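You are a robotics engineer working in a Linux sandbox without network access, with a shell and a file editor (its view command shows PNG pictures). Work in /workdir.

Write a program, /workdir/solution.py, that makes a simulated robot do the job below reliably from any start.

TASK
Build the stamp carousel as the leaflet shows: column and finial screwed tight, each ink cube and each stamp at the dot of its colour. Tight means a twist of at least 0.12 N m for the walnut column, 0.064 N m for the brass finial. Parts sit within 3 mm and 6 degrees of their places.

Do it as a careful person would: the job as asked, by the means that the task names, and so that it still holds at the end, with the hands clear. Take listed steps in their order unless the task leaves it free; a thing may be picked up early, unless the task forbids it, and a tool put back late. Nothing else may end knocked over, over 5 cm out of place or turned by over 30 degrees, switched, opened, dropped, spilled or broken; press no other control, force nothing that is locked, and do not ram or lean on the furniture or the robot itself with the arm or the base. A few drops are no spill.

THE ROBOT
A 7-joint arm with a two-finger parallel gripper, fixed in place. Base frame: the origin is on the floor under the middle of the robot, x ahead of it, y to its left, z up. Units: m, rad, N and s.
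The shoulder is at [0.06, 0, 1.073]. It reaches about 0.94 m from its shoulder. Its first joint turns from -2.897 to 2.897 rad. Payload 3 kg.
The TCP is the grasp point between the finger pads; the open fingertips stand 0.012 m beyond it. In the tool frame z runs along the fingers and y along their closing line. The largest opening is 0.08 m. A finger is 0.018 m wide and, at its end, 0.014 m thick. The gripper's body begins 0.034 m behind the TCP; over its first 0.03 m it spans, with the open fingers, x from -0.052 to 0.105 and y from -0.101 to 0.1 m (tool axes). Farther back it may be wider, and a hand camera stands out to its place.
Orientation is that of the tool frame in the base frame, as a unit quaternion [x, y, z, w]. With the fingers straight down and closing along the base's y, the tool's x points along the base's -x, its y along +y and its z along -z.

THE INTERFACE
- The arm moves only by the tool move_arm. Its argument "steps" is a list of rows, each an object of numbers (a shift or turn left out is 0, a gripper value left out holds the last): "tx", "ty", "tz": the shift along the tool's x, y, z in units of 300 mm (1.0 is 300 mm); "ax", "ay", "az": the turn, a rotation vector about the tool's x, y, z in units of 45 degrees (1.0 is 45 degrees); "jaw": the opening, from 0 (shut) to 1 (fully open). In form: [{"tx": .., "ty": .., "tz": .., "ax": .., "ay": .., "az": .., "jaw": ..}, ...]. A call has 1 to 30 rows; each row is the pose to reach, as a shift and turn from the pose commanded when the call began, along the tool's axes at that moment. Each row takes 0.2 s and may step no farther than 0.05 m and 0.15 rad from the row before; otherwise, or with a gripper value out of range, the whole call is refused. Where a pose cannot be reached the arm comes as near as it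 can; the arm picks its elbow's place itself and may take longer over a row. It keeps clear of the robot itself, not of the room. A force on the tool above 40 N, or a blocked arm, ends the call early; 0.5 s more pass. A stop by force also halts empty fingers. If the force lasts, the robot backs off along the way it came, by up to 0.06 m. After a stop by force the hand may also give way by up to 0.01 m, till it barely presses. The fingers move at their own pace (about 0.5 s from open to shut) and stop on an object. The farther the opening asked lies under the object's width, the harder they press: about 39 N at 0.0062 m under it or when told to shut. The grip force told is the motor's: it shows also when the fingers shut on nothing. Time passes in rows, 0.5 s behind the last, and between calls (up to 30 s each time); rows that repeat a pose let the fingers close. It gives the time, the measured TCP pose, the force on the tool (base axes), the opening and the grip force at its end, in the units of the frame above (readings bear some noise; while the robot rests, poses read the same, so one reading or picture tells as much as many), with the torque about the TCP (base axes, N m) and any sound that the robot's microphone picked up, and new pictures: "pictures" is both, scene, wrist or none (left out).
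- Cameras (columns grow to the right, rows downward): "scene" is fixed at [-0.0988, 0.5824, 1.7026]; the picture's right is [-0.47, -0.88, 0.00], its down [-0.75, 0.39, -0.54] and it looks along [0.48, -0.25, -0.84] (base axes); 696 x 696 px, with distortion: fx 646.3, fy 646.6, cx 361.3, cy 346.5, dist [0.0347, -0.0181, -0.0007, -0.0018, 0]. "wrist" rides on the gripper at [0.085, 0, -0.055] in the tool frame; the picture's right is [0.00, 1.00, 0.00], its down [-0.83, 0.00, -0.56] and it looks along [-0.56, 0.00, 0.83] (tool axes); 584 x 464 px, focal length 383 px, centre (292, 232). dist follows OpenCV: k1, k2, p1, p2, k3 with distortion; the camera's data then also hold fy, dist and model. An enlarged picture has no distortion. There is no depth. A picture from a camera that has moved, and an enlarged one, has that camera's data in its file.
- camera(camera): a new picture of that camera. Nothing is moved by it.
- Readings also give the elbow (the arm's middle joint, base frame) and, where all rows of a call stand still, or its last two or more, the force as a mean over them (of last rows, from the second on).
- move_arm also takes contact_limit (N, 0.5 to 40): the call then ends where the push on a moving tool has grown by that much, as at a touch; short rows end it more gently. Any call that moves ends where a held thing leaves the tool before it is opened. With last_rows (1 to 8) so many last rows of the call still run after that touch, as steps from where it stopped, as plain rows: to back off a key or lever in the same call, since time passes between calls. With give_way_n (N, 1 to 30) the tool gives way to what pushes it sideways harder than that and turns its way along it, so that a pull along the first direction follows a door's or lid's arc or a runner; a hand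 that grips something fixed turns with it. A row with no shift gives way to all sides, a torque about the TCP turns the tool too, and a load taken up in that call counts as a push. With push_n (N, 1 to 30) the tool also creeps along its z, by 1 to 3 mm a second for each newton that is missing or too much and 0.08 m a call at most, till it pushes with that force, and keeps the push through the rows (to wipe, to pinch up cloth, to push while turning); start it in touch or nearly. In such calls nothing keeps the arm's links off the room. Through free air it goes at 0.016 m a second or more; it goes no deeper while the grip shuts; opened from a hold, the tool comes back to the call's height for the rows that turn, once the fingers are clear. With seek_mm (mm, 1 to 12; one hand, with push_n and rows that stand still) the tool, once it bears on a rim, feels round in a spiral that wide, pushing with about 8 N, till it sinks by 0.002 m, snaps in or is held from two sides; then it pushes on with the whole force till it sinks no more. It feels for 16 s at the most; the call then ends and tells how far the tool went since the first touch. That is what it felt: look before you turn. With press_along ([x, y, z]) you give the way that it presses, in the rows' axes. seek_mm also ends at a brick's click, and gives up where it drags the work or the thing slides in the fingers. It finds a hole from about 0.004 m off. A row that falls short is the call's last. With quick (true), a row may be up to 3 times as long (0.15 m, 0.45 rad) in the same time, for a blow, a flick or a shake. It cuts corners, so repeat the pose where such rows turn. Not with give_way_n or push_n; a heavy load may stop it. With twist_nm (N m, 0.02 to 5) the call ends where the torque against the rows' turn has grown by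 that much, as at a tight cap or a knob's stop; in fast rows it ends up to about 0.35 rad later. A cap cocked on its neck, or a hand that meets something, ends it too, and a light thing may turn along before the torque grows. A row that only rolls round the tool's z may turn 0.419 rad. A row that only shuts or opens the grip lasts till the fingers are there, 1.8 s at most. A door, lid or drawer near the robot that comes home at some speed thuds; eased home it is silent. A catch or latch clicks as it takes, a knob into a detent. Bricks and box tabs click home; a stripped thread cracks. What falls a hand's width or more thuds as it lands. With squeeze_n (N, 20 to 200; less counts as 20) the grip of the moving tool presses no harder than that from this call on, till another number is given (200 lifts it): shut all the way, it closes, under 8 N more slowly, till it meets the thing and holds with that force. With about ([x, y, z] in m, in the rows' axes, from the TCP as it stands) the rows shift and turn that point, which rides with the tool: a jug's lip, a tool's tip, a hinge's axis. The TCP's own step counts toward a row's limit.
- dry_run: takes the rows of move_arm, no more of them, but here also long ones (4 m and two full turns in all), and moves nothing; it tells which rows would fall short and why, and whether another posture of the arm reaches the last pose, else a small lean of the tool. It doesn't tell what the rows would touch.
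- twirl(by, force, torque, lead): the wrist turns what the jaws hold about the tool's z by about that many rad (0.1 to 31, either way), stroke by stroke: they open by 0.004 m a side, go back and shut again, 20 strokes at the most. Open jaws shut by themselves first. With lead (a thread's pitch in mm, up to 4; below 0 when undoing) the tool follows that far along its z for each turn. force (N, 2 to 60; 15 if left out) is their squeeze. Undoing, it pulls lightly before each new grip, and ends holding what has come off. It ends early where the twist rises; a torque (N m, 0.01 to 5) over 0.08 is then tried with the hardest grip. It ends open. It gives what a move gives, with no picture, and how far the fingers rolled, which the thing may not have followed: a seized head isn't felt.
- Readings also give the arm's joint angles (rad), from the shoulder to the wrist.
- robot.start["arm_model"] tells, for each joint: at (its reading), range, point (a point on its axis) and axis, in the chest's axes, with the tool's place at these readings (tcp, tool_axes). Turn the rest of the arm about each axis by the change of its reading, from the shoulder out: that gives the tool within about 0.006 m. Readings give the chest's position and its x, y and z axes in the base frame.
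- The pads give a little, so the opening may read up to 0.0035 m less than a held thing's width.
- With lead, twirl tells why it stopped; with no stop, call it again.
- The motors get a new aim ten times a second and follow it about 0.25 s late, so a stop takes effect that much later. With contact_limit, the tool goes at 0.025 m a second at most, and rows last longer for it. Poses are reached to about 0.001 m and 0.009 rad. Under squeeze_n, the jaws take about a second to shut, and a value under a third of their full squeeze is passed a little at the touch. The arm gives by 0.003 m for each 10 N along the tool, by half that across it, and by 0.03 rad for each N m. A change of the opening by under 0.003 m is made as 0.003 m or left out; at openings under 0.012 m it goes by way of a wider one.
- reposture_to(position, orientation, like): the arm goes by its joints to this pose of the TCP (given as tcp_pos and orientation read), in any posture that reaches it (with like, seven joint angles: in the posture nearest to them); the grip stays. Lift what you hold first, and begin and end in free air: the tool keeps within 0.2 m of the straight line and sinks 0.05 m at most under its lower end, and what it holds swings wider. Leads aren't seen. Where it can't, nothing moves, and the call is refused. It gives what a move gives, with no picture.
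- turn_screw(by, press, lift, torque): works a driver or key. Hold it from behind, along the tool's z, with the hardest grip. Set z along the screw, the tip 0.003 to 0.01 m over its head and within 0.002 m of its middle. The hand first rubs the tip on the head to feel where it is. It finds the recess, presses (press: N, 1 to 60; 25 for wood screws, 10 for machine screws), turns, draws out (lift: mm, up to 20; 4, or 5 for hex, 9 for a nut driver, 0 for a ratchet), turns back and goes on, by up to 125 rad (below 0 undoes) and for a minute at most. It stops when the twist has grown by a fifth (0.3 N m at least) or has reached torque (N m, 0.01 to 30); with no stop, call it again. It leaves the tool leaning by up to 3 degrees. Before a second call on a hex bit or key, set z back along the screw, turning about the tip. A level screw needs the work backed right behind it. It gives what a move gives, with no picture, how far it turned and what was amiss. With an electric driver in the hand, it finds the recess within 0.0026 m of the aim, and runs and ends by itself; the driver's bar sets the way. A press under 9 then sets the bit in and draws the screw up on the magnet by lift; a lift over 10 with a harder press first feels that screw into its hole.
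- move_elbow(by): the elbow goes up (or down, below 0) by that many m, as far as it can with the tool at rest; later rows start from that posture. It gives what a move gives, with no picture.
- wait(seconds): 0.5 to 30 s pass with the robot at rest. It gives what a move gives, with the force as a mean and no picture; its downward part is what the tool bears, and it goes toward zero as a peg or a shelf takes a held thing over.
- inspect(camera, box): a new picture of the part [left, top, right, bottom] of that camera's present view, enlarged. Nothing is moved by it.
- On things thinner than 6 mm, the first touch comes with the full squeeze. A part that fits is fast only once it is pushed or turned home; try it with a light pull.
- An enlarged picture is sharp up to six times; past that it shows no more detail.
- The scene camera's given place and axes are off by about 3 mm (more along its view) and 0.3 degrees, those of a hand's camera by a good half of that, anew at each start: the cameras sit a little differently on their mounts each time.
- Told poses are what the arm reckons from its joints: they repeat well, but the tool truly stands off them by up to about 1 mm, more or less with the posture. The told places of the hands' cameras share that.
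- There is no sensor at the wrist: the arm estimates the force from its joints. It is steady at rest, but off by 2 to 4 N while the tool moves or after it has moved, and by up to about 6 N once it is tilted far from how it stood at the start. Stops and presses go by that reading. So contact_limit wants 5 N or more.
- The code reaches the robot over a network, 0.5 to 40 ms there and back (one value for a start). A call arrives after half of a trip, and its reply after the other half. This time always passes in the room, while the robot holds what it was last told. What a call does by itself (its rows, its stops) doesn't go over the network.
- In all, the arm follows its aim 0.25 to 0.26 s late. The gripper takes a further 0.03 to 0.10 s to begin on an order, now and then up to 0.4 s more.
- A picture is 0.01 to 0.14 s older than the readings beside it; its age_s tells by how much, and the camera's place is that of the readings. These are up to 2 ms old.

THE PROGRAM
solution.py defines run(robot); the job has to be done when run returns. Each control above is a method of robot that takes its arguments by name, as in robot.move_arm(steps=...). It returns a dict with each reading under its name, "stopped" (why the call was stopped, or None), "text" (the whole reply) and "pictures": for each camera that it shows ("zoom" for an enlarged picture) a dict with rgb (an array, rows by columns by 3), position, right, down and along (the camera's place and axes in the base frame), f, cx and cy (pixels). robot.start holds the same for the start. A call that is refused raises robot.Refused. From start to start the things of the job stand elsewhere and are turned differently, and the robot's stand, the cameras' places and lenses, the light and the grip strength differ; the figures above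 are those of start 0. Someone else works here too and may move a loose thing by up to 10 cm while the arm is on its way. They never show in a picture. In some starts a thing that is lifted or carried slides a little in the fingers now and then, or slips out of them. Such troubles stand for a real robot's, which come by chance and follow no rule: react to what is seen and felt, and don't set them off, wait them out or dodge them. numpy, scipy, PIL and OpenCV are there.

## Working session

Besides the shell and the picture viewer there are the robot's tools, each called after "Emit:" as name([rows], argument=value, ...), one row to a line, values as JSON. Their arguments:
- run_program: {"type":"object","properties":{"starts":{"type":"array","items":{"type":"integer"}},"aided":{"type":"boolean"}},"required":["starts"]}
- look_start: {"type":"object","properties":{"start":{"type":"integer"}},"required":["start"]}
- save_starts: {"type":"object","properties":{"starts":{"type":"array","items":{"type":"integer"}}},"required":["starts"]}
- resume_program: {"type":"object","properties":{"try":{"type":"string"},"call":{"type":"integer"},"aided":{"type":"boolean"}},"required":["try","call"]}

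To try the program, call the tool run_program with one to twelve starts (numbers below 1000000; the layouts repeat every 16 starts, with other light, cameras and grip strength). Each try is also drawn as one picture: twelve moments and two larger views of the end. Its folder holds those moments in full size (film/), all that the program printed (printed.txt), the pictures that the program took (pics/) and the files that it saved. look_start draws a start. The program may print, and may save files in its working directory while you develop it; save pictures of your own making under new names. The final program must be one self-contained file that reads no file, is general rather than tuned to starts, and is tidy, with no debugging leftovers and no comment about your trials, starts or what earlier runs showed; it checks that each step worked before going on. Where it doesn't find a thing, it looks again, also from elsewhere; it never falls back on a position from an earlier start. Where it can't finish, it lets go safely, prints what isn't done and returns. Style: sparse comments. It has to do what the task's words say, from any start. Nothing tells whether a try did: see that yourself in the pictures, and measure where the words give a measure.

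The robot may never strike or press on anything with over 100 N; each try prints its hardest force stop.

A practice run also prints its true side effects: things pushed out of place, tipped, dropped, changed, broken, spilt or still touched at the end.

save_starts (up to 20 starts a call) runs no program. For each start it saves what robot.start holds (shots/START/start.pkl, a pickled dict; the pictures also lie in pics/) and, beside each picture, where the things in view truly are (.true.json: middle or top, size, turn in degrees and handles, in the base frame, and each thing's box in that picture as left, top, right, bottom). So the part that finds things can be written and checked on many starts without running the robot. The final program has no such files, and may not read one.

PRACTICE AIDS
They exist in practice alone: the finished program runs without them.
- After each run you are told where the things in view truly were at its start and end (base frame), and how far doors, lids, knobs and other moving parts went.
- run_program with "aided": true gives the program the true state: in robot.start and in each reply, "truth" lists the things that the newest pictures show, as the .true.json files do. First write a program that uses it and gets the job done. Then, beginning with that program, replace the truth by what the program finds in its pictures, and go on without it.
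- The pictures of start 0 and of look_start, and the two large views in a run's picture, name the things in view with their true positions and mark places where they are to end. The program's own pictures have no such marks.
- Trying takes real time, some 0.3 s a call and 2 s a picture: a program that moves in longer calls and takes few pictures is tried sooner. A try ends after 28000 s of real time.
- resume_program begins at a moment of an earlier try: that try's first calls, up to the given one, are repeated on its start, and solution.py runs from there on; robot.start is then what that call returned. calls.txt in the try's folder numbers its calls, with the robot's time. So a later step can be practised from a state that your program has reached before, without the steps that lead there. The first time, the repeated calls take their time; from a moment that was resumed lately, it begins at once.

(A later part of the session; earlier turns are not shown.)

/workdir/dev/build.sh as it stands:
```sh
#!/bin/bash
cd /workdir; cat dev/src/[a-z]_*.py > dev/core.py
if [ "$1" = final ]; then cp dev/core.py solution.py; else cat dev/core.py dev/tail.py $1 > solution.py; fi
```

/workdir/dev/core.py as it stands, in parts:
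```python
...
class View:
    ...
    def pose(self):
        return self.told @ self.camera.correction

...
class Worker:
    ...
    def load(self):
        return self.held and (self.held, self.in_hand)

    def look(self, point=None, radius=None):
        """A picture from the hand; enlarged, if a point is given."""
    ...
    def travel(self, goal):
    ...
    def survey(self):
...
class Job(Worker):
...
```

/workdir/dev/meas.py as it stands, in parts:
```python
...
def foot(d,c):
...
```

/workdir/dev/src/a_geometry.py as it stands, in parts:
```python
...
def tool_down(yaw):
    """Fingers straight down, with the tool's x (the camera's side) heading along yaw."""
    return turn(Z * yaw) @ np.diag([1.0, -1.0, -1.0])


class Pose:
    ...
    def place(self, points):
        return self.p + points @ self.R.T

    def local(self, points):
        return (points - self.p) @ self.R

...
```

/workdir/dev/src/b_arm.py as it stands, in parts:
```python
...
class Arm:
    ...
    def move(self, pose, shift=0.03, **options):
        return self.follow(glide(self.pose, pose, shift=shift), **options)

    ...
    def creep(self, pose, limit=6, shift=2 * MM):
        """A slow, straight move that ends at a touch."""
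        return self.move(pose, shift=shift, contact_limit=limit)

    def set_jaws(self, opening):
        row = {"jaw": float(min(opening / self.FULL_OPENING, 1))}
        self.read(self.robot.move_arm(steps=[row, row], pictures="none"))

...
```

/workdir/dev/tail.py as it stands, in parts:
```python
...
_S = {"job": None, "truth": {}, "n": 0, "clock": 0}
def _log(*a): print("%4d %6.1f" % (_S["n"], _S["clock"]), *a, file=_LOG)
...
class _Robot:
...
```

View /workdir/runs/011_start2/v0703_rem_foot.jpg

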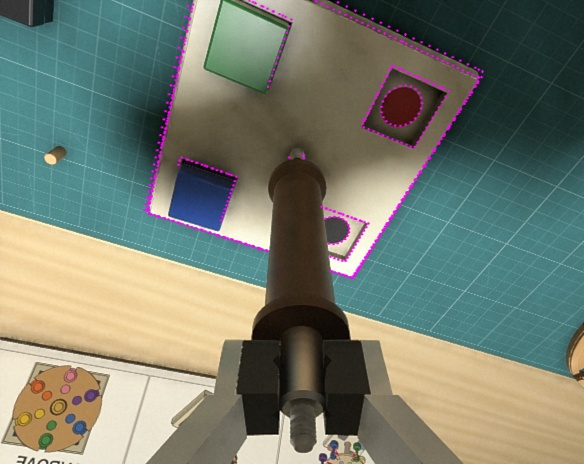

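View /workdir/runs/011_start2/film.png

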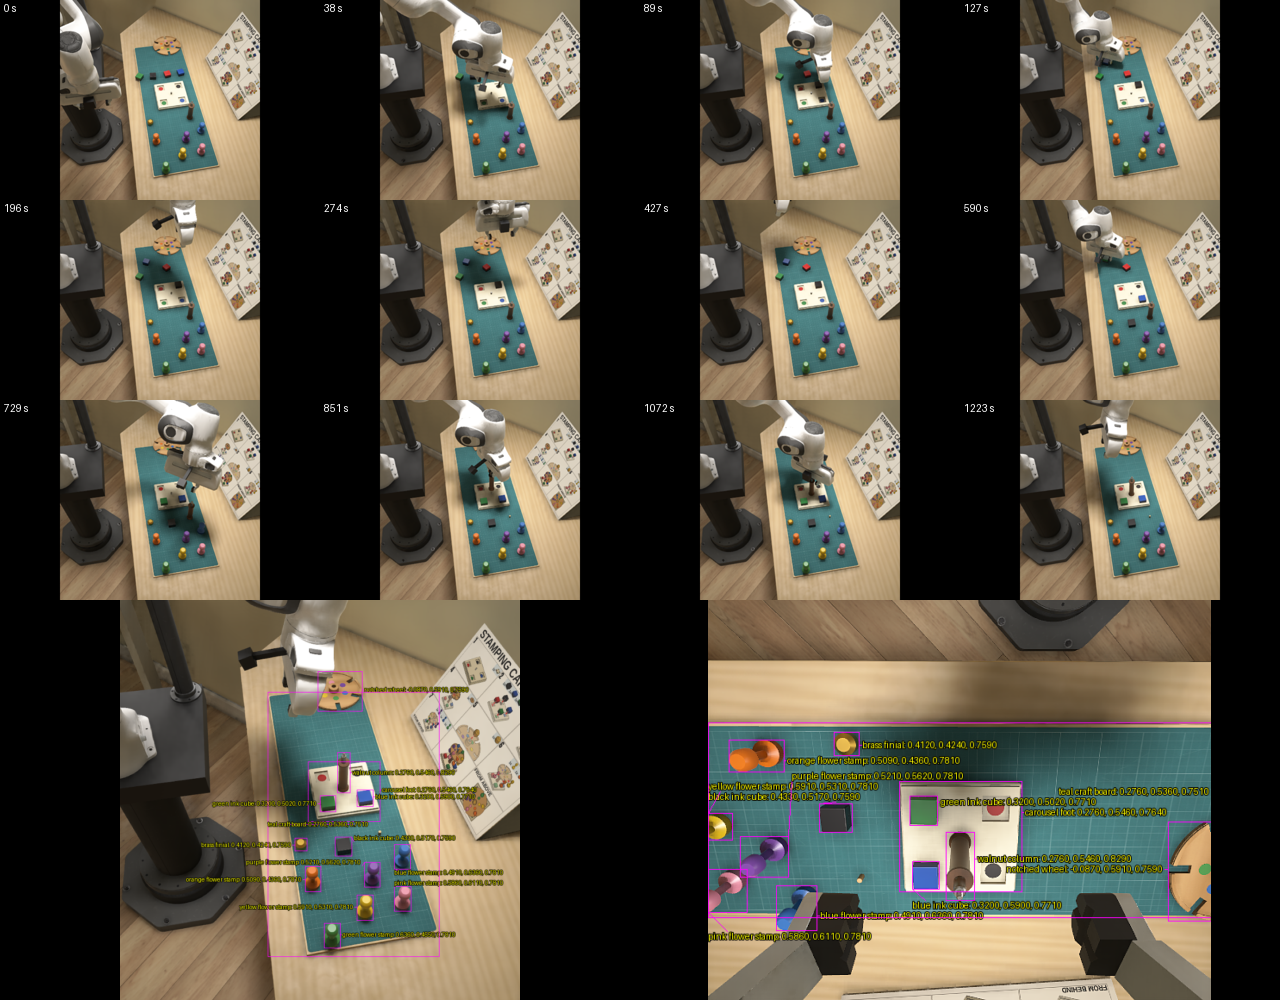

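```bash
cd /workdir; python3 - <<'E'
import json,glob,numpy as np
for s in range(16):
    f=glob.glob(f'shots/{s}/pics/*scene.true.json')[0]
    t=json.load(open(f)); t=t if isinstance(t,list) else t.get('things',t)
    d={x['name']:x for x in t}
    if s==0: print(d['carousel foot']); print(d['teal craft board']); print(list(d))
    a,b=d.get('carousel foot'),d.get('teal craft board')
    if a and b: print(s,np.round((np.array(a['centre'])-b['centre'])*1e3),a.get('turn'),b.get('turn'))
E
ls runs/011_start2/pics | head -5; ls runs/011_start2/pics | wc -l; cat runs/011_start2/pics/$(ls runs/011_start2/pics | grep json | sed -n 10p); grep " mount " runs/011_*/log.txt; cat dev/off.py | head -60
```

```text
{'name': 'carousel foot', 'centre': [0.454, 0.251, 0.764], 'size': [0.15, 0.15, 0.03], 'yaw': -87.0, 'tilt': 0, 'foot_top_z': [0.749, 0.779], 'box': [324, 278, 440, 378]}
000_scene.json
000_scene.png
000_wrist.json
000_wrist.png
002_zoom.json
530
{"position": [0.2321, 0.5286, 0.992], "right": [-0.4435, 0.8963, 0.0004], "down": [0.8789, 0.4349, 0.1959], "along": [0.1754, 0.0873, -0.9806], "f": 383.3, "cx": 292.0, "cy": 232.0, "age_s": 0.046}runs/011_start2/log.txt:  40   46.1  mount [-2.6 -0.1 -2.1] [ 4.1 -2.   0.2] [276.  545.9 764.3] tilt 0.0 yaw 0.1  ERR [ 0.  -0.1  0.3] ttilt 0
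runs/011_start9/log.txt:  40   44.8  mount [0.5 1.8 1.7] [3.2 2.  0.9] [170.2 511.1 764.6] tilt 0.0 yaw 0.1  ERR [0.2 0.1 0.6] ttilt 0
import sys,time; sys.path[:0]=['/workdir/dev']
from core import *; from data import *; from mont import *
np.set_printoptions(precision=1,suppress=True,linewidth=160)
def mk(e,cams):
    f=(finger_shape(e['opening']).pieces,Pose(*e['tool'])) if e['cam']=='wrist' else None
    return View(e['pic'],cams[e['cam']],f)
def tru(T,part):
    for n,t in T.items():
        if n.split()[-1]==part.kind and (part.colour is None or n.split()[0]==part.colour): return t
def draw(view,items,others=(),k=1):
    im=cv2.resize(view.picture['rgb'],None,fx=k,fy=k,interpolation=cv2.INTER_CUBIC).copy()
    for shape,pose in items:
        P,_,_=outline(view,shape,pose,others)
        for x,y in (view.project(P)+.5)*k-.5: cv2.circle(im,(int(round(x*8)),int(round(y*8))),6,(255,0,255),-1,cv2.LINE_AA,3)
    return imTraceback (most recent call last):
  File "<stdin>", line 6, in <module>
KeyError: 'teal craft board'
```

```bash
cd /workdir; python3 - <<'E'
import json,glob,numpy as np
for s in range(16):
    f=glob.glob(f'shots/{s}/pics/*scene.true.json')[0]
    t=json.load(open(f)); t=t if isinstance(t,list) else t.get('things',t)
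    d={x['name']:x for x in t}
    if s==0: print(list(d))
    a=d.get('carousel foot'); b=[v for k,v in d.items() if 'board' in k]
    if a and b: print(s,a['centre'],np.round((np.array(a['centre'])-b[0]['centre'])*1e3),a.get('yaw'),b[0].get('yaw'))
E
cat > dev/x_push.py <<'E'

def run(robot):
    job = Job(_Robot(robot)); job.survey(); b = job.bench; arm = job.arm
    arm.set_jaws(0)
    R = tool_down(b.foot.pose.yaw + np.pi)
    p = b.foot.pose.place(np.array([0.0, -0.095, 0.016]))
    job.travel(Pose(p + Z * 0.05, R)); arm.move(Pose(p, R))
    d = b.foot.pose.R[:, 1]
    arm.creep(Pose(p + d * 0.03, R), limit=30)
    _log("pushed", b.foot.pose.local(arm.pose.p) * 1e3, arm.reply["contact_force"])
    arm.move(Pose(p, R)); arm.move(Pose(p + Z * 0.1, R)); job.look()
    _log(_S["truth"]["carousel foot"])
E
dev/build.sh dev/x_push.py
```

```text
['carousel foot', 'red ink cube', 'green ink cube', 'blue ink cube', 'black ink cube', 'notched wheel', 'pink flower stamp', 'orange flower stamp', 'yellow flower stamp', 'green flower stamp', 'blue flower stamp', 'purple flower stamp', 'walnut column', 'brass finial']
1 [0.482, 0.342, 0.764] [ 7.  7. 13.] -44.0 -44.0
2 [0.276, 0.546, 0.764] [ 0. 10. 13.] 0.0 0.0
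4 [0.24, 0.511, 0.764] [ 0. 10. 13.] 0.0 0.0
5 [0.311, 0.581, 0.764] [ 0. 10. 13.] 0.0 0.0
6 [0.276, 0.617, 0.764] [ 0. 10. 13.] 0.0 0.0
8 [0.24, 0.581, 0.764] [ 0. 10. 13.] 0.0 0.0
9 [0.17, 0.511, 0.764] [ 0. 10. 13.] 0.0 0.0
10 [0.276, 0.546, 0.764] [ 0. 10. 13.] 0.0 0.0
11 [0.311, 0.581, 0.764] [ 0. 10. 13.] 0.0 0.0
12 [0.24, 0.581, 0.764] [ 0. 10. 13.] 0.0 0.0
13 [0.17, 0.581, 0.764] [ 0. 10. 13.] 0.0 0.0
14 [0.134, 0.475, 0.764] [ 0. 10. 13.] 0.0 0.0
15 [0.546, -0.064, 0.764] [10.  0. 13.] -90.0 -90.0
```

Emit:
run_program(starts=[2], aided=true)

```text
start 2: the program ran to its end; ended at 62 s after 50 calls; force stops 1, the hardest at 40 N; side effects: none; picture: runs/012_start2/film.png
truly, at the start (base frame, m): carousel foot middle [0.276, 0.546, 0.764], turned 0.0 degrees; red ink cube middle [0.141, 0.551, 0.759], turned 8.0 degrees; green ink cube middle [0.133, 0.407, 0.759], turned -38.0 degrees; blue ink cube middle [0.141, 0.621, 0.759], turned 8.0 degrees; black ink cube middle [0.141, 0.476, 0.759], turned -6.0 degrees; notched wheel middle [-0.087, 0.59, 0.759], turned -90.0 degrees; pink flower stamp middle [0.586, 0.611, 0.781], turned 0.0 degrees; orange flower stamp middle [0.508, 0.436, 0.781], turned -21.0 degrees; yellow flower stamp middle [0.591, 0.531, 0.781], turned 0.0 degrees; green flower stamp middle [0.636, 0.455, 0.781], turned 155.0 degrees; blue flower stamp middle [0.491, 0.636, 0.781], turned -89.0 degrees; purple flower stamp middle [0.521, 0.562, 0.781], turned 136.0 degrees; walnut column middle [0.411, 0.606, 0.811], turned 0.0 degrees; brass finial middle [0.412, 0.424, 0.759], turned 97.0 degrees; teal craft board middle [0.276, 0.536, 0.751], turned 0.0 degrees
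truly, at the end (base frame, m): carousel foot middle [0.276, 0.557, 0.764], turned 0.0 degrees; red ink cube middle [0.141, 0.551, 0.759], turned 8.0 degrees; green ink cube middle [0.133, 0.408, 0.759], turned -38.0 degrees; blue ink cube middle [0.141, 0.621, 0.759], turned 8.0 degrees; black ink cube middle [0.141, 0.476, 0.759], turned -6.0 degrees; notched wheel middle [-0.087, 0.591, 0.759], turned -90.0 degrees; pink flower stamp middle [0.586, 0.611, 0.781], turned 0.0 degrees; orange flower stamp middle [0.508, 0.437, 0.781], turned -21.0 degrees; yellow flower stamp middle [0.591, 0.531, 0.781], turned 0.0 degrees; green flower stamp middle [0.636, 0.455, 0.781], turned 155.0 degrees; blue flower stamp middle [0.491, 0.637, 0.781], turned -89.0 degrees; purple flower stamp middle [0.521, 0.562, 0.781], turned 136.0 degrees; walnut column middle [0.411, 0.606, 0.811], turned 0.0 degrees; brass finial middle [0.412, 0.425, 0.759], turned 97.0 degrees; teal craft board middle [0.276, 0.536, 0.751], turned 0.0 degrees; leaflet middle [0.244, 0.897, 0.873], turned 5.0 degrees
```

```bash
cd /workdir; W=260 dev/lg 012_start2 41 | tail; python3 - <<'E'
import cv2,glob,numpy as np,json
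fs=sorted(glob.glob('/workdir/runs/011_start2/pics/*_wrist.png'))[:60]
out=[]
for f in fs:
    im=cv2.imread(f); h=cv2.cvtColor(im.astype(np.float32)/255,cv2.COLOR_BGR2HSV)
    m=(h[...,0]>160)&(h[...,0]<200)&(h[...,1]>.25)
    j=json.load(open(f[:-3]+'json'))
    if m.sum()>3000: out.append((f[-13:-10],round(j['position'][2],2),int(255*np.percentile(h[...,2][m],20)),int(255*np.median(h[...,2][m])),int(255*np.percentile(h[...,2][m],90)),int(255*np.median(h[...,2]))))
print(out[:40])
E
```

```text
 47 60.1 move_arm [277.2 467.6 766.9] F [-0.1, 0.0, 1.2] q [ 1.3 0.5 -0.2 2.3 0.2 0.4 1. ] op 0.0 ['stopped in row 12: the force on the tool passed its limit at 40 N (the readings are from after the stop); the commanded pose is now the measured one']
 47 60.1 pushed [ 1. -78.4 17.8] [-0.1, 0.0, 1.2]
 50 62.2 {'name': 'carousel foot', 'centre': [0.276, 0.557, 0.764], 'size': [0.15, 0.15, 0.03], 'yaw': 0.0, 'tilt': 0, 'foot_top_z': [0.749, 0.779]}
[('000', 1.05, 111, 118, 130, 119), ('007', 1.15, 69, 107, 127, 126), ('010', 1.15, 84, 112, 128, 118), ('014', 1.15, 85, 118, 135, 134), ('020', 0.96, 49, 99, 132, 121), ('025', 0.99, 69, 95, 123, 108), ('029', 0.96, 55, 113, 137, 127), ('034', 0.91, 39, 103, 127, 121), ('039', 0.96, 42, 87, 130, 106), ('042', 0.99, 46, 104, 119, 113), ('047', 0.96, 72, 106, 128, 110), ('064', 0.88, 33, 43, 132, 100), ('065', 0.88, 32, 43, 130, 98), ('070', 1.15, 85, 123, 139, 133), ('072', 1.15, 96, 123, 138, 126), ('074', 1.15, 63, 102, 132, 126), ('079', 0.88, 32, 42, 132, 101), ('091', 0.92, 38, 72, 120, 115), ('093', 0.92, 38, 77, 143, 137), ('097', 0.97, 42, 102, 137, 139), ('101', 1.15, 92, 125, 141, 139), ('103', 1.15, 90, 114, 130, 120), ('105', 1.15, 67, 108, 131, 129), ('152', 0.94, 39, 72, 121, 106), ('156', 1.15, 87, 119, 135, 133), ('158',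 1.15, 87, 115, 131, 121), ('160', 1.15, 58, 94, 114, 112), ('168', 0.9, 41, 59, 139, 122), ('172', 1.15, 92, 128, 144, 142), ('174', 1.15, 96, 126, 143, 133), ('177', 1.15, 58, 95, 117, 117), ('180', 1.2, 59, 96, 121, 125), ('188', 0.9, 39, 64, 136, 122), ('192', 1.15, 84, 117, 132, 129), ('195', 1.15, 89, 116, 131, 122), ('198', 1.15, 67, 107, 131, 129), ('206', 0.91, 37, 51, 128, 109), ('209', 1.15, 83, 114, 129, 127), ('212', 1.15, 91, 120, 136, 127), ('215', 1.15, 58, 95, 118, 117)]
```

```bash
cd /workdir/runs/011_start2; python3 - <<'E'
import cv2,numpy as np
fs=['v0452_load_green_cube.jpg','v0485_load_green_cube.jpg','v0489_load_green_cube.jpg','v0542_load_red_cube.jpg']
ims=[cv2.imread(f) for f in fs]
cv2.imwrite('/tmp/m.jpg',np.vstack([np.hstack(ims[:2]),np.hstack(ims[2:])]))
E
sed -n 484,490p calls.txt | cut -c1-200
```

```text
484 593.2 s move_arm
485 593.2 s inspect
486 593.3 s camera
487 596.6 s move_arm
488 597.4 s move_arm
489 597.4 s inspect
490 600.1 s move_arm
```

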